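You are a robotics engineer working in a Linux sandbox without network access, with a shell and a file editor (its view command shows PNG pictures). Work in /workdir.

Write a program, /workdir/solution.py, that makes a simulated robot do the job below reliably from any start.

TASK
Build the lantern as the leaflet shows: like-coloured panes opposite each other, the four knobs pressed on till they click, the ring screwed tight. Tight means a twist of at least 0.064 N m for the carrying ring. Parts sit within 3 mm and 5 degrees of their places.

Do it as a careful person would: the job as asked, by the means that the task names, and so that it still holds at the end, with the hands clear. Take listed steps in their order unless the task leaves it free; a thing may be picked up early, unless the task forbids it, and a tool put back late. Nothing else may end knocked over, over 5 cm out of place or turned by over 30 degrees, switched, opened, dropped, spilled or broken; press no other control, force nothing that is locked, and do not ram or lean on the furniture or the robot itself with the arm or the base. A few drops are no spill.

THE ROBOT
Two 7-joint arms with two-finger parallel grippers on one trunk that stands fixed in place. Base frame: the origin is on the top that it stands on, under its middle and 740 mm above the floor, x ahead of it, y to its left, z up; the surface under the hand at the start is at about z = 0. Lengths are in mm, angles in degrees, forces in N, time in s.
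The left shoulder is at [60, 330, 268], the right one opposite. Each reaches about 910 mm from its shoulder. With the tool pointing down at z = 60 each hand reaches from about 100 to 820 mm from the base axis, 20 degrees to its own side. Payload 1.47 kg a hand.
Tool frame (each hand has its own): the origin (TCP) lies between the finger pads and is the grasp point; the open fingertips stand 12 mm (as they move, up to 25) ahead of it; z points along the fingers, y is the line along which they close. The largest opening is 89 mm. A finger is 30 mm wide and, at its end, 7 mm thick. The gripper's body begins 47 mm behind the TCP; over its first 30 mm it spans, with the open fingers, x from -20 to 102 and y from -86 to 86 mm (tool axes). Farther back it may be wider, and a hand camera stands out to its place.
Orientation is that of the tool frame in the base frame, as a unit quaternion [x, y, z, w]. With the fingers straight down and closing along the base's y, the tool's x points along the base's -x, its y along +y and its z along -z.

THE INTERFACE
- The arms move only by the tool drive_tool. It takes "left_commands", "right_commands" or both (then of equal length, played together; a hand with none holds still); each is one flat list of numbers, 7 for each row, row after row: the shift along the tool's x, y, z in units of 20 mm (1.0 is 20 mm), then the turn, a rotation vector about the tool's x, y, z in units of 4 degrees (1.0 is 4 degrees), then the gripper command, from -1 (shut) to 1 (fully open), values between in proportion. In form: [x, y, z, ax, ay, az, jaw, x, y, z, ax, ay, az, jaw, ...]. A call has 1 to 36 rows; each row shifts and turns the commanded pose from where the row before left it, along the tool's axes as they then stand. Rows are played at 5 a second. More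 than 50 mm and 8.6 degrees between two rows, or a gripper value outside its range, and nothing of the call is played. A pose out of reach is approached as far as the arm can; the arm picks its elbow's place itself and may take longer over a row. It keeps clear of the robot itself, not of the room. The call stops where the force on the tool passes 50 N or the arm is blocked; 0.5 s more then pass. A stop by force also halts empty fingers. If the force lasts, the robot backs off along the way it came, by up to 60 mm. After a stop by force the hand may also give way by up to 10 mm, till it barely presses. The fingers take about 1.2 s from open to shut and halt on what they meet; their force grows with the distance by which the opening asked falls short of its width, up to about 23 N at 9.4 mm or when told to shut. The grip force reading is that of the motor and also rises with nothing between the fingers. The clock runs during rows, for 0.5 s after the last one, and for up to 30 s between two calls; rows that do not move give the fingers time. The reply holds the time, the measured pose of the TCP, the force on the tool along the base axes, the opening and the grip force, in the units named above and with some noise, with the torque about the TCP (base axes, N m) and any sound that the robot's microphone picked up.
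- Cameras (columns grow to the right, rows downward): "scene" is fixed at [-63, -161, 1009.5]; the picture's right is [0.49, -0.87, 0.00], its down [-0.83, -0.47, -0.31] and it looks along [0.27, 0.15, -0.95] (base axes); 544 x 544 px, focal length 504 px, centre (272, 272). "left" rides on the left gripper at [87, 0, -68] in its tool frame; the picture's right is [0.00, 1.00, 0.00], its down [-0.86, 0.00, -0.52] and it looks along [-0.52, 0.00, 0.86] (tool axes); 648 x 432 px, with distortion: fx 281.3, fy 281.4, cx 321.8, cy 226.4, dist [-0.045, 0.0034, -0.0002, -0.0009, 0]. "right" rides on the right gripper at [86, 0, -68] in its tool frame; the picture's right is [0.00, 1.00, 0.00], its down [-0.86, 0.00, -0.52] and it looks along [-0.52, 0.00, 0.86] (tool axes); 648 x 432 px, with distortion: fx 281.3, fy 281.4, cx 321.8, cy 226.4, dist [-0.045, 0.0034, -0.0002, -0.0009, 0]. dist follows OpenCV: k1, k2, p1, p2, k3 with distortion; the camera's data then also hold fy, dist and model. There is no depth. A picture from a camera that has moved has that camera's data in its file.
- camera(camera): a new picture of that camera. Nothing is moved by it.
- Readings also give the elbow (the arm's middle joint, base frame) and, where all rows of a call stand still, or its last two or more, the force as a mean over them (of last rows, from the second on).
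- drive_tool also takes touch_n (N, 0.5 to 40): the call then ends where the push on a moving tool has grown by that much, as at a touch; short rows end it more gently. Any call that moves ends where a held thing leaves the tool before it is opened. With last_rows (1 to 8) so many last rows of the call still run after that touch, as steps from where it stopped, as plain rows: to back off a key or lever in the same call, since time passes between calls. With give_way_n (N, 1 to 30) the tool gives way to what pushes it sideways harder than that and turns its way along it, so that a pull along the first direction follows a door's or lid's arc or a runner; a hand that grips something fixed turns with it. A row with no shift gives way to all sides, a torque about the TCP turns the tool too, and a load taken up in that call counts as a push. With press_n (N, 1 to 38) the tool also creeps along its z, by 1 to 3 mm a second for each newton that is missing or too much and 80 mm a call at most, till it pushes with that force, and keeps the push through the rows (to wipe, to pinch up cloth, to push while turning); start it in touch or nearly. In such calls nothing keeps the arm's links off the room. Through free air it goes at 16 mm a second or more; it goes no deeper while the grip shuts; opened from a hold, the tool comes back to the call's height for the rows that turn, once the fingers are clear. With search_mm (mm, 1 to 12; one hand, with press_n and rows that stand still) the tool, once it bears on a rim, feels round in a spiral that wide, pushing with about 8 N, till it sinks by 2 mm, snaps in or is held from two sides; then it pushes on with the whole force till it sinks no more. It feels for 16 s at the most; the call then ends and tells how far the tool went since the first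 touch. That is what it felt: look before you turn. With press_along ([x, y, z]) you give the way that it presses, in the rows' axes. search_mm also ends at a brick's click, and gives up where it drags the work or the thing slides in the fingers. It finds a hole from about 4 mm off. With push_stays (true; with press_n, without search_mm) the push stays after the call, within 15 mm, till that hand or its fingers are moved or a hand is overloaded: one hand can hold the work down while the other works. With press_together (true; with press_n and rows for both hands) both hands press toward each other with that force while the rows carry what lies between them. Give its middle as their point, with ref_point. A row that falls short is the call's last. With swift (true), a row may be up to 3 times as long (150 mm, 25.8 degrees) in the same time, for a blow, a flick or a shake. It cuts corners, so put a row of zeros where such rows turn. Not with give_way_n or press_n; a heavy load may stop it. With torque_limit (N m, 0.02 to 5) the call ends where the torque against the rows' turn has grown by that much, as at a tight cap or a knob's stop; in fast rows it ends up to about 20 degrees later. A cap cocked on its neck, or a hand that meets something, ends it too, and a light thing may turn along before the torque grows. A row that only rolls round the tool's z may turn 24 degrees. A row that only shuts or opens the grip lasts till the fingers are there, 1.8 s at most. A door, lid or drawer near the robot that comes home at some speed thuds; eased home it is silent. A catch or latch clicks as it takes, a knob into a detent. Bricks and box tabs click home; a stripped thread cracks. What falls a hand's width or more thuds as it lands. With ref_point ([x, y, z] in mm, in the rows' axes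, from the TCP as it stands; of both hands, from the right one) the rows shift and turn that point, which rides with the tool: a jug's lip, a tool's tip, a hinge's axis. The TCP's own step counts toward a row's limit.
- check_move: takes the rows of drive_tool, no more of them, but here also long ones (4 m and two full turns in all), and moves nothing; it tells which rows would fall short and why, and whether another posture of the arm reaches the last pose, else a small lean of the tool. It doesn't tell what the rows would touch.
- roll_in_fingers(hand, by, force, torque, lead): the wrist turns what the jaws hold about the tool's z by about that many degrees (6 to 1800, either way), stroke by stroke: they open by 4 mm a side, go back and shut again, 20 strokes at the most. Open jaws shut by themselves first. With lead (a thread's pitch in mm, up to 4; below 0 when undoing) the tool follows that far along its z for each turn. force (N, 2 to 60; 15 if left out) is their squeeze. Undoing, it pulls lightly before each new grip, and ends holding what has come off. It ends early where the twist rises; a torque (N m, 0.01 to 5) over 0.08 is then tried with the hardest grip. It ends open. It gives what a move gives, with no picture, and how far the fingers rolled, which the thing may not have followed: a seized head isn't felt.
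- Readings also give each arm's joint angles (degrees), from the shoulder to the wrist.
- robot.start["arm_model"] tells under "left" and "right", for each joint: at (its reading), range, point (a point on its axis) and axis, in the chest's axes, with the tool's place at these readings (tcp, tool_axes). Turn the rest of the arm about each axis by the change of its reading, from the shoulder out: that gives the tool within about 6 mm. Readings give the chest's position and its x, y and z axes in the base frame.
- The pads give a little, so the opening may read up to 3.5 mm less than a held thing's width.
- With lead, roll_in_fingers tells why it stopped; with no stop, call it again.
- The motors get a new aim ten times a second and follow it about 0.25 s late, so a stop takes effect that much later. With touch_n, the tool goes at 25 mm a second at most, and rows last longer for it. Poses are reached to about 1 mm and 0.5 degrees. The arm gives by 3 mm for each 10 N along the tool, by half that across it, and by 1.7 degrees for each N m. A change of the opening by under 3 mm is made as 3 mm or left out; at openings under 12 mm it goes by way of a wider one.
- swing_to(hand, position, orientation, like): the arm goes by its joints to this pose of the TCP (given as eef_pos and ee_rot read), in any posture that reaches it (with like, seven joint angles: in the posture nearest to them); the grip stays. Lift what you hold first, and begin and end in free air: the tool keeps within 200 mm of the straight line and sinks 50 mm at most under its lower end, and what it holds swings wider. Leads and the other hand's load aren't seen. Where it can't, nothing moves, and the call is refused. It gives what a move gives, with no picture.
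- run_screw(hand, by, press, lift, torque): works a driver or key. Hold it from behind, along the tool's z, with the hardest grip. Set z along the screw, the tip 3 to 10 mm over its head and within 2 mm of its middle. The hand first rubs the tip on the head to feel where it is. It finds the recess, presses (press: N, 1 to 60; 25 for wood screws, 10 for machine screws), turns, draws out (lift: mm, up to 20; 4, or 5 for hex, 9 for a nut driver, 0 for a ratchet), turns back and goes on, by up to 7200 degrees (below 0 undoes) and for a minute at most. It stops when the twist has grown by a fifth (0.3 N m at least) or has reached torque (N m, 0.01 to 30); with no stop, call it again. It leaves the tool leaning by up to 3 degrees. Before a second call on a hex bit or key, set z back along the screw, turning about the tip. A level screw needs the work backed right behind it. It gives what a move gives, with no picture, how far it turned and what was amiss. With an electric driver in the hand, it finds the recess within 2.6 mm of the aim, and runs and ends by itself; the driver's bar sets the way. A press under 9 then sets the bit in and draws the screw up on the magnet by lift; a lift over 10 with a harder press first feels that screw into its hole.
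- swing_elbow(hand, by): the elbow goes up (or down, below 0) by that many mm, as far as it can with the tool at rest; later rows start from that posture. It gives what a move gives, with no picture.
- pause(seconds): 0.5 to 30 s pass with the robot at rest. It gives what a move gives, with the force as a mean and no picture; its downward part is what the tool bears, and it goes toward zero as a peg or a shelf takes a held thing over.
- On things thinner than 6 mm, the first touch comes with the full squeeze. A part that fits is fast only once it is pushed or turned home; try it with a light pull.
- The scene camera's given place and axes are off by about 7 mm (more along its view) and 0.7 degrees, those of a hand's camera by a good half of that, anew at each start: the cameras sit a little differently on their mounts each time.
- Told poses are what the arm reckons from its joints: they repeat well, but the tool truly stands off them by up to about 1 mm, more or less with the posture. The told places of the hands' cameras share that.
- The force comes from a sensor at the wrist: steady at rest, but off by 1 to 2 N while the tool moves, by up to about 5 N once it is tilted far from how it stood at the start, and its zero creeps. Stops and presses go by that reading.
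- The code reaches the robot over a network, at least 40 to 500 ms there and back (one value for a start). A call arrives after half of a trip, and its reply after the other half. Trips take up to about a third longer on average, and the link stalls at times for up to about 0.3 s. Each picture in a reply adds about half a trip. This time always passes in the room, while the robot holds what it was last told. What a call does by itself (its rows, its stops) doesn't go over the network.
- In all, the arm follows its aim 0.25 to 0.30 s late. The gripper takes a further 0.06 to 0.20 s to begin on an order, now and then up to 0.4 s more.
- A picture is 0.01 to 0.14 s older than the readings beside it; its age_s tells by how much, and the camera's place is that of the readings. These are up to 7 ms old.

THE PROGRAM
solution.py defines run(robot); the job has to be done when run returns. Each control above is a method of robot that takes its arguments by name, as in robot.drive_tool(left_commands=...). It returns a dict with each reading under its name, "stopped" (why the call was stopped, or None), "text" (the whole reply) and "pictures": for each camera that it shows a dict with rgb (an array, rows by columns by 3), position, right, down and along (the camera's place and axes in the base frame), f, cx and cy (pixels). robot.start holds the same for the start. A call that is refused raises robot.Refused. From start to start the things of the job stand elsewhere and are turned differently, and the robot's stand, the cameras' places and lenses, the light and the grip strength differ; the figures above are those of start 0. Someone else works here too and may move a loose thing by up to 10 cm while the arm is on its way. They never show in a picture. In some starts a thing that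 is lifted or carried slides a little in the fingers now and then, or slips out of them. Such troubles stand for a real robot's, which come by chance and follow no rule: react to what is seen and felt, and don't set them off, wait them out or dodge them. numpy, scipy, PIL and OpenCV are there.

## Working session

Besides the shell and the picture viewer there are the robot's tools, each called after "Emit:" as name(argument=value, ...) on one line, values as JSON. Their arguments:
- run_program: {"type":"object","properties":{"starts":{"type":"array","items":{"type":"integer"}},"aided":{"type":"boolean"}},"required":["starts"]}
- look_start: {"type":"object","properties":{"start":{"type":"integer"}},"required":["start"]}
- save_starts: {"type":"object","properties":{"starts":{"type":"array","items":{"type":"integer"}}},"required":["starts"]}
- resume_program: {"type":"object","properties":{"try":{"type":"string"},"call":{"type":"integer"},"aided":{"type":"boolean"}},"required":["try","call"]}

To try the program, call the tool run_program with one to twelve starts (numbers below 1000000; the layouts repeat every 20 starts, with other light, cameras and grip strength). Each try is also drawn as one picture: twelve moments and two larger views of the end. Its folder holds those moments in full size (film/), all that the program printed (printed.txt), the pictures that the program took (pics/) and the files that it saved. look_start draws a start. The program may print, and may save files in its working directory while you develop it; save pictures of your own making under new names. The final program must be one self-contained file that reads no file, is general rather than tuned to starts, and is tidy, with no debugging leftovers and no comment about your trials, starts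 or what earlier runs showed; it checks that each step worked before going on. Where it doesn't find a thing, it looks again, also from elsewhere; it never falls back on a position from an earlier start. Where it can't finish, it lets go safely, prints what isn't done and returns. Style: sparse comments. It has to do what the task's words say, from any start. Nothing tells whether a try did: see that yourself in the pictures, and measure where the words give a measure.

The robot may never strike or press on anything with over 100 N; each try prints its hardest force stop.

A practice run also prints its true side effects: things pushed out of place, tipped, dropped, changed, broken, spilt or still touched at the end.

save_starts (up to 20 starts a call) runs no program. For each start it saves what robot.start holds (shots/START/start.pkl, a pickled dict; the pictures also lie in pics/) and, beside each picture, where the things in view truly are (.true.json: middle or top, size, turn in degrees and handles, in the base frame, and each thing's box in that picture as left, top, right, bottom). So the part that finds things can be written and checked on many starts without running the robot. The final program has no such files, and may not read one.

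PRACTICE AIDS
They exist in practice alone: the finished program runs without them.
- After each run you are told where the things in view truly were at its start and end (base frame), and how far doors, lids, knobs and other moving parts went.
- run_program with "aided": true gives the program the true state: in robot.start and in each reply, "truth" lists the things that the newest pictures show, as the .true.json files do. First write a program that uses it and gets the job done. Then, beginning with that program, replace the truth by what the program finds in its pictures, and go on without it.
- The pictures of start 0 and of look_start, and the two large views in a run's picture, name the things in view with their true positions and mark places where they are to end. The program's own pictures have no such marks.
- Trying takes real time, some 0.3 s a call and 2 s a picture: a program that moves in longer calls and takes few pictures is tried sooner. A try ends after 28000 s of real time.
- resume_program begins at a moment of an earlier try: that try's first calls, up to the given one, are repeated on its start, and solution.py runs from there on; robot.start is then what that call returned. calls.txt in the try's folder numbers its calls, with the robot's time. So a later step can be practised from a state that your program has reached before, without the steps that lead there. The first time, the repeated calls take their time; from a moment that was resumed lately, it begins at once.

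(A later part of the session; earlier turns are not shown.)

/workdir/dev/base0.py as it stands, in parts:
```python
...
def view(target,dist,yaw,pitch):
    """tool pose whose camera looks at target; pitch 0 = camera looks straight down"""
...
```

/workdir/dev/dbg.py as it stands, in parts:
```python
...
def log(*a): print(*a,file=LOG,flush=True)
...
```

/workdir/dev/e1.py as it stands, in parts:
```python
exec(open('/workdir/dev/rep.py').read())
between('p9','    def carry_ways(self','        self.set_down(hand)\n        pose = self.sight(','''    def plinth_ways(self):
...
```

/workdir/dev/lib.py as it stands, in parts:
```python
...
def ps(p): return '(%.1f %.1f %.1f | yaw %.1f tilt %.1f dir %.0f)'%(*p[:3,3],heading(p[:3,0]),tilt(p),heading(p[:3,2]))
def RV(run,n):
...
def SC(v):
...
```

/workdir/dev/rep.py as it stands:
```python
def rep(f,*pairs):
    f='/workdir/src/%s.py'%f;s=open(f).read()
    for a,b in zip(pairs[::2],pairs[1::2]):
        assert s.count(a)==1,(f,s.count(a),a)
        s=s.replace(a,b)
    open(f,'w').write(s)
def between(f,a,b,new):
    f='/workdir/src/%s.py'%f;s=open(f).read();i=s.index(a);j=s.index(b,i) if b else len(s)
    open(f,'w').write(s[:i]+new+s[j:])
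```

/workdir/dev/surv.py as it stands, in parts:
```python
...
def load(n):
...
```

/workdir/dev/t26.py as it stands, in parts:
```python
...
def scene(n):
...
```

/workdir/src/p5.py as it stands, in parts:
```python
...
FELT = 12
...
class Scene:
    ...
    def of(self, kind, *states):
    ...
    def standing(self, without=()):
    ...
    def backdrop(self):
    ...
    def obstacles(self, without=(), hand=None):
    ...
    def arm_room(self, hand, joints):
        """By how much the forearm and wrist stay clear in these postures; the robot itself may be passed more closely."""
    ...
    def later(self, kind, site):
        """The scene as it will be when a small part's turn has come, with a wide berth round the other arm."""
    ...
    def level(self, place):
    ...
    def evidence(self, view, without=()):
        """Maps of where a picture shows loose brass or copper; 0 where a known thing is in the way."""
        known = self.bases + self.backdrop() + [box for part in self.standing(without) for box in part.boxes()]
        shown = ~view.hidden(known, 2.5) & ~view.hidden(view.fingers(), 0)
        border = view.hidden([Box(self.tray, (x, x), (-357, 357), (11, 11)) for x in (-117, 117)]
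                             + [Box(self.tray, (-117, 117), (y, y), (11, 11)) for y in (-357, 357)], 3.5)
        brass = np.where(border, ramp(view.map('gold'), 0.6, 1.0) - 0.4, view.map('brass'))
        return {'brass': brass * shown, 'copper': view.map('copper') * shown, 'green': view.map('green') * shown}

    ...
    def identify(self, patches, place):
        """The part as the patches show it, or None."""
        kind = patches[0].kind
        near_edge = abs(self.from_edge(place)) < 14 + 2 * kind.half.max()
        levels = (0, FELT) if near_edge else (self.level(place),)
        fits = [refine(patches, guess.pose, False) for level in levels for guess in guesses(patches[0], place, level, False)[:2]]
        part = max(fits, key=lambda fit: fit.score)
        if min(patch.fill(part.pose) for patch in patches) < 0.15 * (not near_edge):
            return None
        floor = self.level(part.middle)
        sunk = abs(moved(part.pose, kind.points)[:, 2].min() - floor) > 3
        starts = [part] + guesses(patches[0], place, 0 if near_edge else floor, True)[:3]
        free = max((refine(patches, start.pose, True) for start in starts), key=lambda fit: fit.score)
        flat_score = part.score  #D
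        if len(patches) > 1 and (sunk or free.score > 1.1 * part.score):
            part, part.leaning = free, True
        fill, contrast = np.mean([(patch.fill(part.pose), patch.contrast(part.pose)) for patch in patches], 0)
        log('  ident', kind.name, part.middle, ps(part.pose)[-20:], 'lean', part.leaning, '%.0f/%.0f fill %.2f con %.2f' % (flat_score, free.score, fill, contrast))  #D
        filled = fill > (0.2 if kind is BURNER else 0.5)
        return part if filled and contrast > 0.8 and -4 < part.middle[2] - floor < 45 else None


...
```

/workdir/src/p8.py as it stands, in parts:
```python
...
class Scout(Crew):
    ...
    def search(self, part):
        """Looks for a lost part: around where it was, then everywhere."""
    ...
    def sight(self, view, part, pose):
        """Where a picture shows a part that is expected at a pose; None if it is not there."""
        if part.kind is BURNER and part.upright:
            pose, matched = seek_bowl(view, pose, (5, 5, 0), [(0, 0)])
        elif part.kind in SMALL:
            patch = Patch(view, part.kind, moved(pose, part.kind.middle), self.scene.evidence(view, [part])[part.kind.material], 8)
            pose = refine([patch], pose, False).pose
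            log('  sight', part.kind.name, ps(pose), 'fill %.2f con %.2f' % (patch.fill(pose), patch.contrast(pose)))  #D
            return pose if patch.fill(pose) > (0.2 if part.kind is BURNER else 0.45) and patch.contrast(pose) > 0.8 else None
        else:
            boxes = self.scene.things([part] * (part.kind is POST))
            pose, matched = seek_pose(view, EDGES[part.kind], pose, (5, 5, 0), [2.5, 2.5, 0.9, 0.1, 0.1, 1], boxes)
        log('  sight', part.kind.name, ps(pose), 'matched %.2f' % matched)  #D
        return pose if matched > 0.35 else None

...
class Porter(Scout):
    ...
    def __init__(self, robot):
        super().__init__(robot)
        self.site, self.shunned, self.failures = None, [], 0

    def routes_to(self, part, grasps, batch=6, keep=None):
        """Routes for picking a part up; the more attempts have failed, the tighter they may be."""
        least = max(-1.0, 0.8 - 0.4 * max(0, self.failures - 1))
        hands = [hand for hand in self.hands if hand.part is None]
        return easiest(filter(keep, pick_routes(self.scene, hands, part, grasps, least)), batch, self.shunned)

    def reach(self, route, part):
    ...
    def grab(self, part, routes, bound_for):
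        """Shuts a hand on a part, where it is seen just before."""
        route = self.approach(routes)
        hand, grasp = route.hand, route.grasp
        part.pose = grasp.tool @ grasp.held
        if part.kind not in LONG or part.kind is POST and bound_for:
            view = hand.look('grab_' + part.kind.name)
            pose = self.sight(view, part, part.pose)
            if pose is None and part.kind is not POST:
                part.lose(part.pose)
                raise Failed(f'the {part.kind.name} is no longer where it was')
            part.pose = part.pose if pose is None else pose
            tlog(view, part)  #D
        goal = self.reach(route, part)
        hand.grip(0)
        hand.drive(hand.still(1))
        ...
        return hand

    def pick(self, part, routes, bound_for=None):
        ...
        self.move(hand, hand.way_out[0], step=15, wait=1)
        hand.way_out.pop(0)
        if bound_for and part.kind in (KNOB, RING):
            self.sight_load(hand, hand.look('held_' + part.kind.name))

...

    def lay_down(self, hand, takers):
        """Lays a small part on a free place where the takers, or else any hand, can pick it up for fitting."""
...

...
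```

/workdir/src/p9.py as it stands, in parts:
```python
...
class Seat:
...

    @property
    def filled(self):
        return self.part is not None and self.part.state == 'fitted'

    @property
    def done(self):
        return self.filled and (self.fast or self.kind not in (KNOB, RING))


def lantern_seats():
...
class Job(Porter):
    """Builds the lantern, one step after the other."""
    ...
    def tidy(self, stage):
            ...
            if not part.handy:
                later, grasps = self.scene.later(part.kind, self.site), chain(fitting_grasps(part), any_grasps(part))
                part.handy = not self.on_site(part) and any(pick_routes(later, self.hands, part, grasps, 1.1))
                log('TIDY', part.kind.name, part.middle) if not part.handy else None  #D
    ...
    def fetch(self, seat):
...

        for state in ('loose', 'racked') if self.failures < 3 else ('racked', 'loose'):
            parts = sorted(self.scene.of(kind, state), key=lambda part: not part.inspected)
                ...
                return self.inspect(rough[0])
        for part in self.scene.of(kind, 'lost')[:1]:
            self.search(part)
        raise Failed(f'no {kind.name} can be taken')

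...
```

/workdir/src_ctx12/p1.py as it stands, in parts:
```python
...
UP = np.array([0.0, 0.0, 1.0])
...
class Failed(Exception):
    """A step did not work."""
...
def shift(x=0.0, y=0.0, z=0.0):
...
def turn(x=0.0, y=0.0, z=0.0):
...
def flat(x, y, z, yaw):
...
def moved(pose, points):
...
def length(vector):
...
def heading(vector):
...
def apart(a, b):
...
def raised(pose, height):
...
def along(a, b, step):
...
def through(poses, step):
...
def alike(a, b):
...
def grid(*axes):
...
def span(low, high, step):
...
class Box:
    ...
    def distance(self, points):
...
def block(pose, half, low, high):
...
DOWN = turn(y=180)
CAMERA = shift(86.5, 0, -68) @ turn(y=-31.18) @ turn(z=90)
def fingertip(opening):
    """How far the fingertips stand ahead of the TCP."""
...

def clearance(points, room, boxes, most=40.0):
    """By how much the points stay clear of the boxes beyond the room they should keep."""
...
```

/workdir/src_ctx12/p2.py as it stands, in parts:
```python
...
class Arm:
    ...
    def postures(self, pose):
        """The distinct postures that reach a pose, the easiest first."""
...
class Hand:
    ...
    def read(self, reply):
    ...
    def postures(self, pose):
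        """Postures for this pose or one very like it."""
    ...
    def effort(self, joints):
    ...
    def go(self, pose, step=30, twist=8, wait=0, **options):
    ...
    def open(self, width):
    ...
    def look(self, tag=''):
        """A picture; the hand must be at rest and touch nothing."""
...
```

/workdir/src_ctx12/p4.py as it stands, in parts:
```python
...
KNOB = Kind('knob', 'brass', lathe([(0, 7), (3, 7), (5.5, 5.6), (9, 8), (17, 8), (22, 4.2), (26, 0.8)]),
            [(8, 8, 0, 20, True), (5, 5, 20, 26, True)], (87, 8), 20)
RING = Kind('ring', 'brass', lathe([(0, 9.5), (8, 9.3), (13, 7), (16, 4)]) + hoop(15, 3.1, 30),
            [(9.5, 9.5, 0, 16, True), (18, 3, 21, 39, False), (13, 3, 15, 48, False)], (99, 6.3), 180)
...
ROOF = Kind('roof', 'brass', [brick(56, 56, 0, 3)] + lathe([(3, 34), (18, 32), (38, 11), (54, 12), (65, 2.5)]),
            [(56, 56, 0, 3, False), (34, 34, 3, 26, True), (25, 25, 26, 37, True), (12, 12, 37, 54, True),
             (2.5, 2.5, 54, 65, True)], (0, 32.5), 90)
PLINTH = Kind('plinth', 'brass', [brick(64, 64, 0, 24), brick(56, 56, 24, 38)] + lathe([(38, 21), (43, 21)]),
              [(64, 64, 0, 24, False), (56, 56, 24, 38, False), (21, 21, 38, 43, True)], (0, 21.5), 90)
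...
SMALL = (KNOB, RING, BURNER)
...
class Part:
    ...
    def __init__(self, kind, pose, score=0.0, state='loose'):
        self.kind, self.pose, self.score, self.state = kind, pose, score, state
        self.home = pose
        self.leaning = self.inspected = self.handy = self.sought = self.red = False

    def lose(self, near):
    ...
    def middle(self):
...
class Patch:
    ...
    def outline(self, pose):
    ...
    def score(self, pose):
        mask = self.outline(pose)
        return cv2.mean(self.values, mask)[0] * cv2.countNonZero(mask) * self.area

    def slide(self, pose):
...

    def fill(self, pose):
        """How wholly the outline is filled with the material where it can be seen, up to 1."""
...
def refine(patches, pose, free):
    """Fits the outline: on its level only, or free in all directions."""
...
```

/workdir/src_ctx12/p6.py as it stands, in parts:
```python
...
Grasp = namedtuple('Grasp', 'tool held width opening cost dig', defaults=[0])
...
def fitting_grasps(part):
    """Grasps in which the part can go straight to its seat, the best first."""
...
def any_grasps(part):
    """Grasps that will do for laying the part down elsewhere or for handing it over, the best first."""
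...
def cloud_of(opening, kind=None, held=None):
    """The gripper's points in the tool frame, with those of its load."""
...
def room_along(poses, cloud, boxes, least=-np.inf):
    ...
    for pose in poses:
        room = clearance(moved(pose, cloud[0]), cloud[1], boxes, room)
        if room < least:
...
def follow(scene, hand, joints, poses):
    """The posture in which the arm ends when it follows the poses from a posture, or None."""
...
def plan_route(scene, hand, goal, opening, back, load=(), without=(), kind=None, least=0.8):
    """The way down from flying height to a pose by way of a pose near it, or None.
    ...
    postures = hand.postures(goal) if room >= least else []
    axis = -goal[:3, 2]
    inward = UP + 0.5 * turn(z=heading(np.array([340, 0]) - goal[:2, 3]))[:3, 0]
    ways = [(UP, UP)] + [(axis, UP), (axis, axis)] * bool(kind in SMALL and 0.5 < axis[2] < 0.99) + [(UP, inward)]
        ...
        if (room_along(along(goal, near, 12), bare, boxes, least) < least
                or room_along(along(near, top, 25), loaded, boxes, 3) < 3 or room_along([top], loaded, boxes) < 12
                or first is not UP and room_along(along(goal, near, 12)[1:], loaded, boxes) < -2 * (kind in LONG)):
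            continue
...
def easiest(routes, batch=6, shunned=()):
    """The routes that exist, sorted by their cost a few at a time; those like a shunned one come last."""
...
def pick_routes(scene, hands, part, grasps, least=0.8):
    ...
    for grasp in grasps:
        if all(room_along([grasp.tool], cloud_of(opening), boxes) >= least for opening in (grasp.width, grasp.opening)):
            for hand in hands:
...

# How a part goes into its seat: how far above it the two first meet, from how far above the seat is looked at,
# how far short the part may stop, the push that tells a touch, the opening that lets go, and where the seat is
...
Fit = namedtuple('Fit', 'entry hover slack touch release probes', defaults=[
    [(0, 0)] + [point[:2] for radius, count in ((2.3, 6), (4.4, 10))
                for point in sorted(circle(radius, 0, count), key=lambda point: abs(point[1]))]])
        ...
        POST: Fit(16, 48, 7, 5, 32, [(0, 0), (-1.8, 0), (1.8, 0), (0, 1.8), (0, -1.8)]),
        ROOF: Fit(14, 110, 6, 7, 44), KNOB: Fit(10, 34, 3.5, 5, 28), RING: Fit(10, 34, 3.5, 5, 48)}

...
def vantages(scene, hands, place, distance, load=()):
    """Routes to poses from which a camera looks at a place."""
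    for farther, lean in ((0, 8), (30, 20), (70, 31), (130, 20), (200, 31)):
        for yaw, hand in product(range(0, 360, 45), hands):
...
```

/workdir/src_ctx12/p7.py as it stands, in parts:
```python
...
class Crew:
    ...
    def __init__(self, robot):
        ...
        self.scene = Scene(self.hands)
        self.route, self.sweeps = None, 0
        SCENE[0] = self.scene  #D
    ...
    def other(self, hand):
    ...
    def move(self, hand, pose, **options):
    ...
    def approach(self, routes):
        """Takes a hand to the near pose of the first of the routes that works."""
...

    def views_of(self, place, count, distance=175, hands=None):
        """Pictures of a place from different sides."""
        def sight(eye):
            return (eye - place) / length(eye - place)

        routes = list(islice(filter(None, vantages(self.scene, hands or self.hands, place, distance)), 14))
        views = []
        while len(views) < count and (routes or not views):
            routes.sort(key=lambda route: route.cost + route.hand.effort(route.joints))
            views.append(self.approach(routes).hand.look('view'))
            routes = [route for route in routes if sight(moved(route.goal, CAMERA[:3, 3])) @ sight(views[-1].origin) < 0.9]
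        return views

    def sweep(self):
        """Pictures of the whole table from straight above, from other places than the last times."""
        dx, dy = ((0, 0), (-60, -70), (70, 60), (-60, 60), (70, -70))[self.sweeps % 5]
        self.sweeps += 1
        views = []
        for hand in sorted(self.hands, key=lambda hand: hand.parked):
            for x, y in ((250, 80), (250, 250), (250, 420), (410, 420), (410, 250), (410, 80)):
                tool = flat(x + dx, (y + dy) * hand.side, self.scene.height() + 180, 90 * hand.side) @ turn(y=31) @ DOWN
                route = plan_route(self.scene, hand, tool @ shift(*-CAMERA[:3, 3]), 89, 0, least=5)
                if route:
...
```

```bash
cd /workdir; cat > dev/case.py <<'E'
exec(open('/workdir/dev/lib.py').read())
SCENE=[None]
def JOB(run,n):
    v=RV(run,n);k=int(run.split('start')[1])
    class RB:
        start=pickle.load(open('/workdir/shots/%d/start.pkl'%(k%20),'rb'))
        class Refused(Exception): pass
    J=Job(RB);S=SC(v);J.scene.tray,J.scene.leaflet,J.scene.parts=S.tray,S.leaflet,S.parts
    J.plinth=S.of(PLINTH)[0];J.site=J.plinth.pose;J.surveyed=True;J.v=v
    return J
E
cat > dev/t1.py <<'E'
exec(open('/workdir/dev/case.py').read())
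from collections import Counter
for run,n,kind in (('025_start159',82,KNOB),('025_start145',114,RING),('025_start148',125,RING),('025_start143',158,RING)):
    J=JOB(run,n);S=J.scene;p=S.of(kind,'loose')[0]
    print(run,'part',p.middle,ps(p.pose),p.leaning,'lantern',ps(J.site),'leaf',ps(S.leaflet),'tray',ps(S.tray))
    t0=time.time();C=Counter();boxes=S.obstacles([p]);shown=0
    for g in any_grasps(p):
        r=min(room_along([g.tool],cloud_of(o),boxes) for o in (g.width,g.opening))
        C['all']+=1
        if r<0.8: C['-1' if r>-1 else 'no']+=1;continue
        C['free']+=1
        if C['free']>40: continue
        for h in J.hands:
            P=h.postures(g.tool)
            if not P: C['noIK']+=1;continue
            ar=max(S.arm_room(h,[q]) for q in P)
            rt=plan_route(S,h,g.tool,g.opening,50,(kind,g.held),[p],kind)
            C['route' if rt else 'arm' if ar<0 else 'way']+=1
            if shown<6: shown+=1;print('  ',h.name,ps(g.tool),'r %.1f arm %.1f cost %.1f'%(r,ar,g.cost),bool(rt))
    print(C,time.time()-t0)
E
python3 dev/t1.py
```

```text
025_start159 part [296.44  80.9   20.  ] (307.3 88.0 19.3 | yaw -56.9 tilt 87.0 dir -147) False lantern (300.0 157.5 12.0 | yaw 0.6 tilt 0.0 dir 0) leaf (529.8 64.4 0.0 | yaw -1.8 tilt 0.0 dir -140) tray (331.3 96.3 0.0 | yaw 0.0 tilt 0.0 dir -106)
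Counter({'all': 10080, 'no': 10080}) 44.86294937133789
025_start145 part [427.53  40.62   6.3 ] (411.5 23.1 10.1 | yaw 137.7 tilt 99.0 dir 48) False lantern (308.4 -15.8 12.0 | yaw 1.6 tilt 0.0 dir 0) leaf (455.7 28.8 0.0 | yaw 0.9 tilt 0.0 dir 112) tray (278.8 -7.2 -0.0 | yaw 1.5 tilt 0.0 dir -91)
   left (429.1 38.5 25.9 | yaw 159.7 tilt 180.0 dir -20) r 1.0 arm 10.0 cost 15.0 False
   right (429.1 38.5 25.9 | yaw 159.7 tilt 180.0 dir -20) r 1.0 arm 6.0 cost 15.0 False
   left (429.1 38.5 27.4 | yaw 159.7 tilt 180.0 dir -20) r 1.0 arm 10.0 cost 17.2 False
   right (429.1 38.5 27.4 | yaw 159.7 tilt 180.0 dir -20) r 1.0 arm 6.0 cost 17.2 False
   left (429.1 38.5 25.9 | yaw 159.7 tilt 180.0 dir -20) r 1.0 arm 10.0 cost 18.0 False
   right (429.1 38.5 25.9 | yaw 159.7 tilt 180.0 dir -20) r 1.0 arm 6.0 cost 18.0 False
Counter({'all': 12936, 'no': 12930, 'way': 8, 'free': 4, '-1': 2}) 50.79009532928467
025_start148 part [405.02 -75.6   11.24] (385.9 -83.8 23.3 | yaw 104.7 tilt 120.2 dir 23) True lantern (277.5 -62.1 12.0 | yaw 2.3 tilt 0.0 dir 0) leaf (465.3 -36.8 0.0 | yaw -3.9 tilt 0.0 dir 67) tray (279.0 -52.2 -0.0 | yaw 1.3 tilt 0.0 dir -67)
   left (388.3 -85.4 41.4 | yaw 45.1 tilt 166.0 dir -135) r 1.5 arm 10.0 cost 5.5 True
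   right (388.3 -85.4 41.4 | yaw 45.1 tilt 166.0 dir -135) r 1.5 arm 10.0 cost 5.5 True
   left (388.3 -85.4 41.4 | yaw 45.1 tilt 166.0 dir -135) r 1.5 arm 10.0 cost 8.5 True
   right (388.3 -85.4 41.4 | yaw 45.1 tilt 166.0 dir -135) r 1.5 arm 10.0 cost 8.5 True
   left (388.6 -85.1 43.3 | yaw 45.1 tilt 166.0 dir -135) r 3.2 arm 10.0 cost 8.5 True
   right (388.6 -85.1 43.3 | yaw 45.1 tilt 166.0 dir -135) r 3.2 arm 10.0 cost 8.5 True
Counter({'all': 6356, 'no': 6063, 'free': 173, '-1': 120, 'route': 72, 'way': 8}) 36.85898566246033
025_start143 part [433.56 115.43  18.3 ] (410.7 121.8 22.1 | yaw 74.5 tilt 99.0 dir -16) False lantern (333.4 55.3 12.0 | yaw 0.1 tilt 0.0 dir 0) leaf (508.5 172.3 0.0 | yaw 5.4 tilt 0.0 dir 127) tray (331.6 95.7 0.0 | yaw 0.1 tilt 0.0 dir -106)
   left (438.1 114.7 40.5 | yaw 142.5 tilt 166.0 dir 142) r 1.1 arm 10.0 cost 9.7 True
   right (438.1 114.7 40.5 | yaw 142.5 tilt 166.0 dir 142) r 1.1 arm 10.0 cost 9.7 True
   left (443.7 110.4 40.3 | yaw -37.5 tilt 166.0 dir 142) r 0.9 arm 10.0 cost 10.8 True
   right (443.7 110.4 40.3 | yaw -37.5 tilt 166.0 dir 142) r 0.9 arm 10.0 cost 10.8 True
   left (443.7 110.4 40.3 | yaw 142.5 tilt 166.0 dir 142) r 0.9 arm 10.0 cost 10.8 True
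   right (443.7 110.4 40.3 | yaw 142.5 tilt 166.0 dir 142) r 0.9 arm 10.0 cost 10.8 True
Counter({'all': 12936, 'no': 12644, '-1': 211, 'free': 81, 'route': 63, 'way': 12, 'noIK': 5}) 61.87084436416626
```

```bash
cd /workdir; cp -r src src_ctx13; sed -n 1,125p src/p1.py
```

```text
"""Builds the jali lantern: plinth, burner, posts, panes, roof, knobs and carrying ring.

Lengths are in mm and angles in degrees. A pose is a 4 x 4 matrix; a part's own frame has its
origin in the middle of its underside and z along its axis.
"""
from collections import namedtuple
from contextlib import suppress
from copy import copy
from functools import lru_cache
from itertools import chain, islice, product

import cv2
import numpy as np
from scipy.ndimage import minimum_filter1d
from scipy.optimize import minimize
from scipy.spatial.transform import Rotation

UP = np.array([0.0, 0.0, 1.0])
CORNERS = list(product((1, -1), (-1, 1)))


class Failed(Exception):
    """A step did not work."""


# ---------------------------------------------------------------- geometry

def shift(x=0.0, y=0.0, z=0.0):
    pose = np.eye(4)
    pose[:3, 3] = x, y, z
    return pose


def turn(x=0.0, y=0.0, z=0.0):
    pose = np.eye(4)
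    pose[:3, :3] = cv2.Rodrigues(np.radians(np.array([x, y, z], float)))[0]
    return pose


def flat(x, y, z, yaw):
    return shift(x, y, z) @ turn(z=yaw)


def nudged(pose, step):
    return pose @ shift(*step[:3]) @ turn(*step[3:6])


def moved(pose, points):
    return np.asarray(points, float) @ pose[:3, :3].T + pose[:3, 3]


def inverse(pose):
    return np.linalg.inv(pose)


def length(vector):
    return np.linalg.norm(vector, axis=-1)


def heading(vector):
    return np.degrees(np.arctan2(vector[1], vector[0]))


def tilt(pose):
    return np.degrees(np.arccos(np.clip(pose[2, 2], -1, 1)))


def apart(a, b):
    return length(a[:3, 3] - b[:3, 3])


def rotation_between(a, b):
    return np.degrees(Rotation.from_matrix(a[:3, :3].T @ b[:3, :3]).as_rotvec())


def between(a, b, share):
    pose = a @ turn(*(rotation_between(a, b) * share))
    pose[:3, 3] += (b[:3, 3] - a[:3, 3]) * share
    return pose


def raised(pose, height):
    return shift(z=height) @ pose


def along(a, b, step):
    count = max(apart(a, b), 2.5 * length(rotation_between(a, b))) // step
    return [between(a, b, share) for share in np.linspace(0, 1, int(count) + 2)]


def through(poses, step):
    return [pose for a, b in zip(poses, poses[1:]) for pose in along(a, b, step)]


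def alike(a, b):
    return apart(a, b) < 12 and length(rotation_between(a, b)) < 18


def grid(*axes):
    return np.stack(np.meshgrid(*axes, indexing='ij'), -1).reshape(-1, len(axes))


def span(low, high, step):
    return np.linspace(low, high, int(np.ceil(abs(high - low) / step)) + 1)


def circle(radius, z, count=16):
    angle = np.arange(count) * 2 * np.pi / count
    return np.c_[radius * np.cos(angle), radius * np.sin(angle), np.full(count, z)]


class Box:
    """A box in a frame, its upright edges rounded; a cylinder when fully rounded."""

    def __init__(self, pose, x, y, z, rounding=0.0):
        limits = np.array([x, y, z], float)
        self.pose = pose @ shift(*limits.mean(1))
        self.half = np.abs(limits[:, 1] - limits[:, 0]) / 2
        self.rounding = rounding

    def distance(self, points):
        out = np.abs((points - self.pose[:3, 3]) @ self.pose[:3, :3]) - self.half
        x, y, z = out[..., 0] + self.rounding, out[..., 1] + self.rounding, out[..., 2]
        side = np.hypot(x.clip(0), y.clip(0)) + np.maximum(x, y).clip(None, 0) - self.rounding
        return np.hypot(side.clip(0), z.clip(0)) + np.maximum(side, z).clip(None, 0)
```

```bash
cd /workdir; cat > dev/t2.py <<'E'
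exec(open('/workdir/dev/rep.py').read())
rep('p6',"RING: Fit(10, 34, 3.5, 5, 48)","RING: Fit(10, 34, 2.2, 5, 48)",
"""                or room_along(along(near, top, 25), loaded, boxes, 3) < 3 or room_along([top], loaded, boxes) < 12
""","""                or room_along(along(near, top, 25), loaded, boxes, aloft) < aloft or room_along([top], loaded, boxes) < 12
""",
"""    axis = -goal[:3, 2]
    inward""","""    axis, aloft = -goal[:3, 2], min(3, 2 * least + 1.4)
    inward""",
"((0, 8), (30, 20), (70, 31), (130, 20), (200, 31))","((0, 8), (30, 20), (70, 31), (130, 8), (130, 20), (200, 14), (200, 31))",
"""# How a part goes into its seat:""",'''def pushes(scene, part):
    """Shifts along the ground that would bring a part more into the open, the best first."""
    boxes, points = scene.obstacles([part]), moved(part.pose, part.kind.cloud)
    cloud, size = cloud_of(min(86, 2 * part.kind.half.max() + 10)), np.zeros(len(points))

    def freedom(way):
        place = part.middle + way
        tools = [flat(*place[:2], scene.level(place) + fingertip(40) + 8, yaw) @ DOWN for yaw in range(0, 360, 45)]
        return np.mean([np.clip(room_along([tool], cloud, boxes), -20, 6) for tool in tools]) - length(place - (320, 0, 0)) / 150

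    least = min(0, clearance(points, size, boxes)) - 1.5
    ways = [turn(z=heading(scene.tray[:3, 0]) + yaw)[:3, 0] * far for yaw in range(0, 360, 15) for far in (30, 55, 80, 110)]
    ways = [way for way in ways if all(clearance(points + way * share, size, boxes) > least for share in span(0.1, 1, 0.1))]
    gains = np.array([freedom(way) - length(way) / 50 for way in ways]) - freedom(0)
    return [ways[index] for index in np.argsort(-gains)[:16] if gains[index] > -0.5]


def push_routes(scene, hands, part, least):
    """Routes that set shut fingers down behind a part; the grasp's pose is where they then push it to."""
    boxes, cloud = scene.obstacles([part]), cloud_of(0)
    ground = FELT * (moved(part.pose, part.kind.points)[:, 2].min() > FELT / 2)
    stances = product((90, -90, 70, -70, 110, -110, 0, 180), (0, 12, -12, 23, -23), (0, 14, -14, 28, -28), (0, 5, -5, 10, -10))
    stances = sorted(stances, key=lambda stance: abs(abs(stance[0]) - 90) / 3 + np.abs(stance[1:]) @ (0.4, 0.4, 1))
    for way, (yaw, lean, cant, aside) in product(pushes(scene, part), stances):
        tool = turn(z=yaw) @ turn(y=lean) @ turn(x=cant) @ DOWN
        tips = moved(tool, grid(span(-15.5, 15.5, 2), (-7, 0, 7), [fingertip(0)]))
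        offset = np.r_[(0, aside) - tips[:, :2].mean(0), 1.5 - tips[:, 2].min()]
        meeting = ((np.abs(tips[:, 1] + offset[1]) < 0.3 * part.kind.half.max()) & (tips[:, 2] + offset[2] < 1.4 * part.kind.lying[1])).any()
        tool = flat(*part.middle[:2], ground, heading(way)) @ shift(*offset) @ tool
        if meeting and room_along([tool], cloud, boxes) >= least:
            behind = (shift(*way * -back / length(way)) @ tool for back in range(12, 200, 3))
            start = next(pose for pose in behind if room_along([pose], cloud, part.boxes()) > 5)
            end = shift(*way * (1 + 5 / length(way))) @ start
            for hand in hands if room_along(along(start, end, 12), cloud, boxes, least) >= least else ():
                route = plan_route(scene, hand, start, 0, 50, kind=KNOB, least=least)
                if route and follow(scene, hand, route.joints, through([route.top, route.near, start, end], 60)) is not None:
                    yield route._replace(grasp=Grasp(end, None, 0, 0, 0))


# How a part goes into its seat:''')
between('p7','    def views_of(','    def sweep(','''    def views_of(self, place, count, distance=175, hands=None):
        """Pictures of a place from different sides; where it is looked at again, from new ones."""
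        def likeness(route):
            eye = moved(route.goal, CAMERA[:3, 3]) - place
            return max(eye @ (view.origin - place) / length(eye) / length(view.origin - place) for view in views)

        def cost(route):
            return route.cost + route.hand.effort(route.joints) + 5 * sum(alike(route.goal, other.goal) for other in self.shunned)

        more = filter(None, vantages(self.scene, hands or self.hands, place, distance))
        routes = list(islice(more, 14))
        views = [self.approach(sorted(routes, key=cost)).hand.look('view')]
        self.shunned.append(self.route)
        with suppress(Failed):
            while len(views) < count:
                others = [route for route in routes if likeness(route) < 0.9]
                if not others and len(views) == 1:
                    others = list(islice((route for route in chain(routes, more) if likeness(route) < 0.975), 8))
                views.append(self.approach(sorted(others, key=cost)).hand.look('view'))
        return views

''')
rep('p7',"self.route, self.sweeps = None, 0","self.route, self.shunned, self.sweeps = None, [], 0")
rep('p4','''    def fill(self, pose):''','''    def shown(self, pose):
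        """How much of the outline the picture tells anything about, up to 1."""
        return cv2.mean(np.abs(self.values), self.outline(pose))[0]

    def fill(self, pose):''',
'''        mask = self.outline(pose)
        return cv2.mean(self.values, mask)[0] / max(0.35, cv2.mean(np.abs(self.values), mask)[0])
''','''        return cv2.mean(self.values, self.outline(pose))[0] / max(0.35, self.shown(pose))
''',
"""        self.home = pose
""","""        self.home, self.misses = pose, 0
""")
rep('p5',"""        known = self.bases + self.backdrop() + [box for part in self.standing(without) for box in part.boxes()]
""","""        known = self.backdrop() + [box for part in self.standing(without) for box in part.boxes()]
        known += [] if any(part.kind in SMALL for part in without) else self.bases
""",
"levels = (0, FELT) if near_edge else","levels = (0, FELT) if near_edge and len(patches) > 1 else")
rep('p8',"self.site, self.shunned, self.failures = None, [], 0","self.site, self.failures = None, 0",
"""            pose = refine([patch], pose, False).pose
""","""            if patch.shown(pose) < 0.4:
                return pose
            pose = refine([patch], pose, False).pose
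""",
'''    def routes_to(self, part, grasps, batch=6, keep=None):
        """Routes for picking a part up; the more attempts have failed, the tighter they may be."""
        least = max(-1.0, 0.8 - 0.4 * max(0, self.failures - 1))
        hands = [hand for hand in self.hands if hand.part is None]
        return easiest(filter(keep, pick_routes(self.scene, hands, part, grasps, least)), batch, self.shunned)
''','''    @property
    def least(self):
        """The room that the fingers keep; it shrinks as attempts fail."""
        return max(-1.0, 0.8 - 0.4 * max(0, self.failures - 1))

    def routes_to(self, part, grasps, batch=6, keep=None):
        hands = [hand for hand in self.hands if hand.part is None]
        return easiest(filter(keep, pick_routes(self.scene, hands, part, grasps, self.least)), batch, self.shunned)
''',
"""        route = self.approach(routes)
        hand, grasp = route.hand, route.grasp
""","""        part.misses += 1
        route = self.approach(routes)
        hand, grasp = route.hand, route.grasp
""",
"""        hand.way_out.pop(0)
        if bound_for and part.kind in (KNOB, RING):""","""        hand.way_out.pop(0)
        part.misses = 0
        if bound_for and part.kind in (KNOB, RING):""",
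'''    def lay_down(self, hand, takers):''','''    def push(self, part):
        """Pushes a part into the open with the shut fingers; False if there is no way to."""
        routes, part.misses = easiest(push_routes(self.scene, self.hands, part, self.least), 2, self.shunned), 0
        first = list(islice(routes, 1))
        if not first:
            return False
        route = self.approach(chain(first, routes))
        hand, way = route.hand, (route.grasp.tool - route.goal)[:3, 3]
        log('  push', part.kind.name, part.middle, way)  #D
        hand.way_out.insert(0, route.near)
        part.lose(part.pose)
        self.move(hand, between(route.near, route.goal, 0.35), step=15)
        hand.go(route.goal, step=3, touch_n=3)
        if apart(hand.pose, route.goal) > 3:
            raise Failed(f'the fingers meet something on the way to the {part.kind.name}')
        start = raised(hand.aim, 0.8 * bool(hand.stopped))
        hand.go(start)
        hand.go(shift(*way) @ start, step=3, touch_n=7)
        part.pose = shift(*(hand.pose - start)[:2, 3]) @ part.pose
        self.move(hand, start, step=15)
        return True

    def lay_down(self, hand, takers):''')
rep('p9',"""        for state in ('loose', 'racked') if self.failures < 3""","""        if kind is not ROOF and any(self.push(part) for part in self.scene.of(kind, 'loose') if part.misses > 2):
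            return None
        for state in ('loose', 'racked') if self.failures < 3""",
"""        for part in self.scene.of(kind, 'lost')[:1]:
            self.search(part)
        raise""","""        for part in self.scene.of(kind, 'loose') * (kind is not ROOF):
            if self.push(part):
                return None
            part.inspected = self.failures % 4 < 3
        for part in self.scene.of(kind, 'lost')[:1]:
            self.search(part)
        raise""",
"""                later, grasps = self.scene.later(part.kind, self.site), chain(fitting_grasps(part), any_grasps(part))
""","""                later, near = self.scene.later(part.kind, self.site), block(self.site, 64, 0, 99).distance(part.middle) < 90
                grasps = chain(fitting_grasps(part), [] if near else any_grasps(part))
""")
E
python3 dev/t2.py; cat > dev/t3.py <<'E'
exec(open('/workdir/dev/case.py').read())
for run,n,kind in (('025_start159',82,KNOB),('025_start145',114,RING),('025_start148',125,RING),('025_start143',158,RING),('025_start140',98,KNOB),('025_start155',79,KNOB)):
    J=JOB(run,n);S=J.scene;p=S.of(kind,'loose')[-1]
    print(run,'part',p.middle,'lantern',ps(J.site))
    t0=time.time();W=pushes(S,p);print('  ways',[tuple(w[:2].round().astype(int).tolist()) for w in W],'%.1f'%(time.time()-t0))
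    for r in islice(push_routes(S,J.hands,p,0.8),2): print('  ',r.hand.name,ps(r.goal),(r.grasp.tool-r.goal)[:3,3],'%.1f'%r.cost)
    print('  %.1f'%(time.time()-t0))
E
python3 dev/t3.py
```

```text
025_start159 part [296.44  80.9   20.  ] lantern (300.0 157.5 12.0 | yaw 0.6 tilt 0.0 dir 0)
  ways [(-55, -95), (0, -80), (21, -77), (-21, -77), (-78, -78), (78, -78), (-40, -69), (40, -69), (106, -28), (57, -57), (-28, -106), (14, -53), (0, -55), (-57, -57), (0, -110), (-14, -53)] 1.6
   left (260.4 68.4 40.9 | yaw 165.0 tilt 149.7 dir 96) [111.08 -29.76   0.  ] 1.3
   right (260.4 68.4 40.9 | yaw 165.0 tilt 149.7 dir 96) [111.08 -29.76   0.  ] 4.0
  35.0
025_start145 part [427.53  40.62   6.3 ] lantern (308.4 -15.8 12.0 | yaw 1.6 tilt 0.0 dir 0)
  ways [(-9, 29), (-7, -29), (-1, 30), (-2, 80), (-3, 110), (-1, 55)] 0.3
   left (428.3 86.6 26.7 | yaw 166.5 tilt 166.0 dir -103) [ -8.15 -34.04   0.  ] 5.6
   right (428.3 86.6 26.7 | yaw 166.5 tilt 166.0 dir -103) [ -8.15 -34.04   0.  ] 2.1
  3.1
025_start148 part [405.02 -75.6   11.24] lantern (277.5 -62.1 12.0 | yaw 2.3 tilt 0.0 dir 0)
  ways [(-1, 30), (-2, 80), (-2, 110)] 0.7
   left (416.7 -112.5 29.4 | yaw -88.7 tilt 161.6 dir -139) [-0.78 34.99  0.  ] 2.3
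   right (416.7 -112.5 29.4 | yaw -88.7 tilt 161.6 dir -139) [-0.78 34.99  0.  ] 2.0
  3.3
025_start143 part [433.56 115.43  18.3 ] lantern (333.4 55.3 12.0 | yaw 0.1 tilt 0.0 dir 0)
  ways [(0, 80), (14, 53), (-21, 77), (0, 55), (-78, 78), (-40, 69), (15, 26), (0, 110), (-55, 95), (8, 29), (-14, 53), (21, 21), (26, 15), (0, 30), (28, -48), (21, 77)] 1.0
   left (451.7 79.6 40.9 | yaw 160.1 tilt 149.7 dir -131) [-0.15 85.    0.  ] 6.0
   left (439.5 73.4 38.7 | yaw -89.9 tilt 166.0 dir -180) [-0.15 85.    0.  ] 2.0
  5.0
025_start140 part [ 410.17 -235.64   10.04] lantern (291.3 55.4 12.0 | yaw -0.5 tilt 0.0 dir 0)
  ways [(29, 8), (30, 0), (29, -8), (39, 39), (48, 27), (53, 14), (55, 0), (28, 48), (40, 69), (53, -14), (26, 15), (48, -28), (39, -39), (57, 57), (27, -48), (26, -15)] 0.8
  32.6
025_start155 part [ 173.35 -353.32   20.  ] lantern (282.5 -23.5 12.0 | yaw -0.6 tilt 0.0 dir 0)
  ways [(57, -57), (95, -55), (55, 95), (78, -78), (55, -95), (29, -106), (40, -69), (55, 0), (53, 14), (57, 57), (0, -110), (69, -40), (21, -77), (0, -80), (39, 39), (80, 0)] 1.0
   right (166.3 -326.2 42.8 | yaw 45.0 tilt 153.3 dir -168) [ 60.13 -60.08   0.  ] 6.1
   right (164.0 -332.1 42.3 | yaw -135.0 tilt 144.4 dir 171) [ 60.13 -60.08   0.  ] 5.6
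  2.8
```

```bash
cd /workdir; cat > dev/t2.py <<'E'
exec(open('/workdir/dev/rep.py').read())
between('p6','def pushes(','def push_routes(','''def pushes(scene, part):
    """Shifts along the ground that would bring a part more into the open, the best first."""
    boxes, points = scene.obstacles([part]), moved(part.pose, part.kind.cloud)
    cloud, least = cloud_of(min(86, 2 * part.kind.half.max() + 10)), min(0, clearance(points, np.zeros(len(points)), boxes)) - 1.5

    def possible(way):
        ahead = way / length(way)
        behind = part.middle + ahead * (((points - part.middle) @ ahead).min() - 12) + 10 * UP
        swept = np.vstack([points + way * share for share in span(0.1, 1, 0.1)])
        return min(box.distance(behind) for box in boxes) > 6 and clearance(swept, np.zeros(len(swept)), boxes) > least

    def freedom(way):
        place = part.middle + way
        tools = [flat(*place[:2], scene.level(place) + 9, yaw) @ turn(y=lean) @ DOWN @ shift(z=-fingertip(40))
                 for yaw in range(0, 360, 45) for lean in (0, 18, -18)]
        rooms = np.clip([room_along([tool], cloud, boxes) for tool in tools], -30, 4)
        return np.sort(rooms)[12:].mean() - length(place - (320, 0, 0)) / 150 - length(way) / 80

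    ways = [turn(z=heading(scene.tray[:3, 0]) + yaw)[:3, 0] * far for yaw in range(0, 360, 15) for far in (35, 70, 110)]
    return sorted(filter(possible, ways), key=freedom, reverse=True)[:16]


''')
E
python3 dev/t2.py; python3 dev/t3.py
```

```text
025_start159 part [296.44  80.9   20.  ] lantern (300.0 157.5 12.0 | yaw 0.6 tilt 0.0 dir 0)
  ways [(106, -28), (110, 0), (-110, 0), (68, -18), (-70, 0), (34, -9), (70, 0), (-35, 0), (35, 0)] 0.5
   left (260.4 68.4 40.9 | yaw 165.0 tilt 149.7 dir 96) [111.08 -29.76   0.  ] 1.3
   right (260.4 68.4 40.9 | yaw 165.0 tilt 149.7 dir 96) [111.08 -29.76   0.  ] 4.0
  3.6
025_start145 part [427.53  40.62   6.3 ] lantern (308.4 -15.8 12.0 | yaw 1.6 tilt 0.0 dir 0)
  ways [(-3, 110), (-2, 70), (-1, 35), (3, -110), (2, -70), (1, -35)] 0.3
   left (426.2 91.0 26.2 | yaw -178.5 tilt 152.0 dir -88) [  1.07 -39.99   0.  ] 6.5
   right (426.2 91.0 26.2 | yaw -178.5 tilt 152.0 dir -88) [  1.07 -39.99   0.  ] 2.5
  10.8
025_start148 part [405.02 -75.6   11.24] lantern (277.5 -62.1 12.0 | yaw 2.3 tilt 0.0 dir 0)
  ways [(-17, -68), (8, 34), (26, 107), (17, 68), (-2, 110), (10, -34), (-1, 35), (17, 31), (-8, -34), (2, -70), (-20, 67), (-2, 70), (1, -35), (-17, -31), (-18, 30), (30, 18)] 1.1
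   left (416.7 -112.5 29.4 | yaw -88.7 tilt 161.6 dir -139) [ -2.55 114.97   0.  ] 2.3
   right (416.7 -112.5 29.4 | yaw -88.7 tilt 161.6 dir -139) [ -2.55 114.97   0.  ] 2.0
  9.6
025_start143 part [433.56 115.43  18.3 ] lantern (333.4 55.3 12.0 | yaw 0.1 tilt 0.0 dir 0)
  ways [(0, 70), (-18, 68), (-78, 78), (17, 30), (0, 110), (-35, 61), (9, 34), (-55, 95), (0, 35), (-9, 34), (-29, 106), (35, -61), (25, 25), (-50, 49), (-18, 30), (18, 68)] 1.2
   left (451.7 79.6 40.9 | yaw 160.1 tilt 149.7 dir -131) [-0.13 75.    0.  ] 6.0
   left (439.5 73.4 38.7 | yaw -89.9 tilt 166.0 dir -180) [-0.13 75.    0.  ] 2.0
  4.3
025_start140 part [ 410.17 -235.64   10.04] lantern (291.3 55.4 12.0 | yaw -0.5 tilt 0.0 dir 0)
  ways [(25, 25), (30, 17), (34, 9), (35, 0), (34, -9), (30, -18), (35, 61), (25, -25), (50, 49), (61, 35), (29, 106), (68, 18), (55, 95), (70, 0), (17, -30), (68, -18)] 0.6
   right (416.9 -271.6 26.7 | yaw -105.1 tilt 166.0 dir 165) [ 29.88 111.05   0.  ] 3.5
   right (416.9 -271.6 26.7 | yaw 74.9 tilt 166.0 dir 165) [ 29.88 111.05   0.  ] 1.7
  15.9
025_start155 part [ 173.35 -353.32   20.  ] lantern (282.5 -23.5 12.0 | yaw -0.6 tilt 0.0 dir 0)
  ways [(34, -9), (35, 0), (49, 50), (34, 9), (55, 95), (35, 61), (68, 18), (70, 0), (50, -49), (35, -61), (18, -68), (95, -55), (78, -78), (0, -70), (61, 35), (30, 18)] 2.7
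   right (160.7 -379.0 42.8 | yaw -45.0 tilt 153.3 dir 168) [53.01 53.06  0.  ] 5.3
   right (155.0 -377.6 42.8 | yaw -45.0 tilt 153.3 dir 168) [53.01 53.06  0.  ] 5.3
  16.5
```

```bash
cd /workdir; cat > dev/t2.py <<'E'
exec(open('/workdir/dev/rep.py').read())
between('p1','def clearance(',None,'''def clearance(points, room, boxes, most=40.0, least=-np.inf):
    """By how much the points stay clear of the boxes beyond the room they should keep; exact between least and most."""
    low, high = points.min(0) - room.max(), points.max(0) + room.max()
    gaps = np.array([np.r_[box.low - high, low - box.high] for box in boxes]).reshape(-1, 6).max(1)
    for index in np.argsort(gaps):
        if most < least or gaps[index] > max(most, 0):
            break
        most = min(most, (boxes[index].distance(points) - room).min())
    return most

''')
rep('p1',"""        self.rounding = rounding
""","""        self.rounding = rounding
        extent = np.abs(pose[:3, :3]) @ self.half
        self.bounds = np.r_[self.pose[:3, 3] - extent, -self.pose[:3, 3] - extent]
""","""    low, high = points.min(0) - room.max(), points.max(0) + room.max()
    gaps = np.array([np.r_[box.low - high, low - box.high] for box in boxes]).reshape(-1, 6).max(1)
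""","""    bounds = np.r_[-points.T.max(1), points.T.min(1)] - room.max()
    gaps = (np.array([box.bounds for box in boxes]).reshape(-1, 6) + bounds).max(1)
""")
rep('p6',"room = clearance(moved(pose, cloud[0]), cloud[1], boxes, room)","room = clearance(moved(pose, cloud[0]), cloud[1], boxes, room, least)",
"if all(room_along([grasp.tool], cloud_of(opening), boxes) >= least for","if all(room_along([grasp.tool], cloud_of(opening), boxes, least) >= least for",
"if meeting and room_along([tool], cloud, boxes) >= least:","if meeting and room_along([tool], cloud, boxes, least) >= least:",
"""    return sorted(filter(possible, ways), key=freedom, reverse=True)[:16]
""","""    ways = sorted(filter(possible, ways), key=freedom, reverse=True)[:16]
    return [way for way in ways if freedom(way) > freedom(np.zeros(3)) - 1]
""")
E
python3 dev/t2.py; cat > dev/t4.py <<'E'
exec(open('/workdir/dev/case.py').read())
import cProfile,pstats
J=JOB('025_start159',82);S=J.scene;p=S.of(KNOB,'loose')[-1];print(p.middle)
p=S.of(KNOB,'loose')[0]
cProfile.run("print(len(list(pick_routes(S,J.hands,p,any_grasps(p)))))",'/tmp/prof');pstats.Stats('/tmp/prof').sort_stats('cumtime').print_stats(14)
print(len(cloud_of(30)[0]),len(S.obstacles([p])))
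E
python3 dev/t4.py | cut -c1-150
```

```text
[296.44  80.9   20.  ]
0
Sat Dec 26 21:45:08 2026    /tmp/prof

         1783933 function calls in 4.977 seconds

   Ordered by: cumulative time
   List reduced from 133 to 14 due to restriction <14>

   ncalls  tottime  percall  cumtime  percall filename:lineno(function)
        1    0.000    0.000    4.977    4.977 {built-in method builtins.exec}
        1    0.000    0.000    4.977    4.977 <string>:1(<module>)
        1    0.035    0.035    4.977    4.977 /workdir/src/p6.py:187(pick_routes)
    10080    0.008    0.000    3.069    0.000 {built-in method builtins.all}
    20160    0.021    0.000    3.067    0.000 /workdir/src/p6.py:191(<genexpr>)
    10080    0.017    0.000    2.974    0.000 /workdir/src/p6.py:122(room_along)
    10080    0.199    0.000    2.725    0.000 /workdir/src/p1.py:179(clearance)
    10081    0.025    0.000    1.864    0.000 /workdir/src/p6.py:93(any_grasps)
    10080    0.357    0.000    1.818    0.000 /workdir/src/p6.py:27(grasp_from_above)
    11576    0.908    0.000    1.161    0.000 /workdir/src/p1.py:123(distance)
    82183    0.986    0.000    0.986    0.000 {method 'reduce' of 'numpy.ufunc' objects}
    30240    0.134    0.000    0.530    0.000 /workdir/src/p1.py:34(turn)
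    30240    0.021    0.000    0.523    0.000 {method 'max' of 'numpy.ndarray' objects}


1348 51
```

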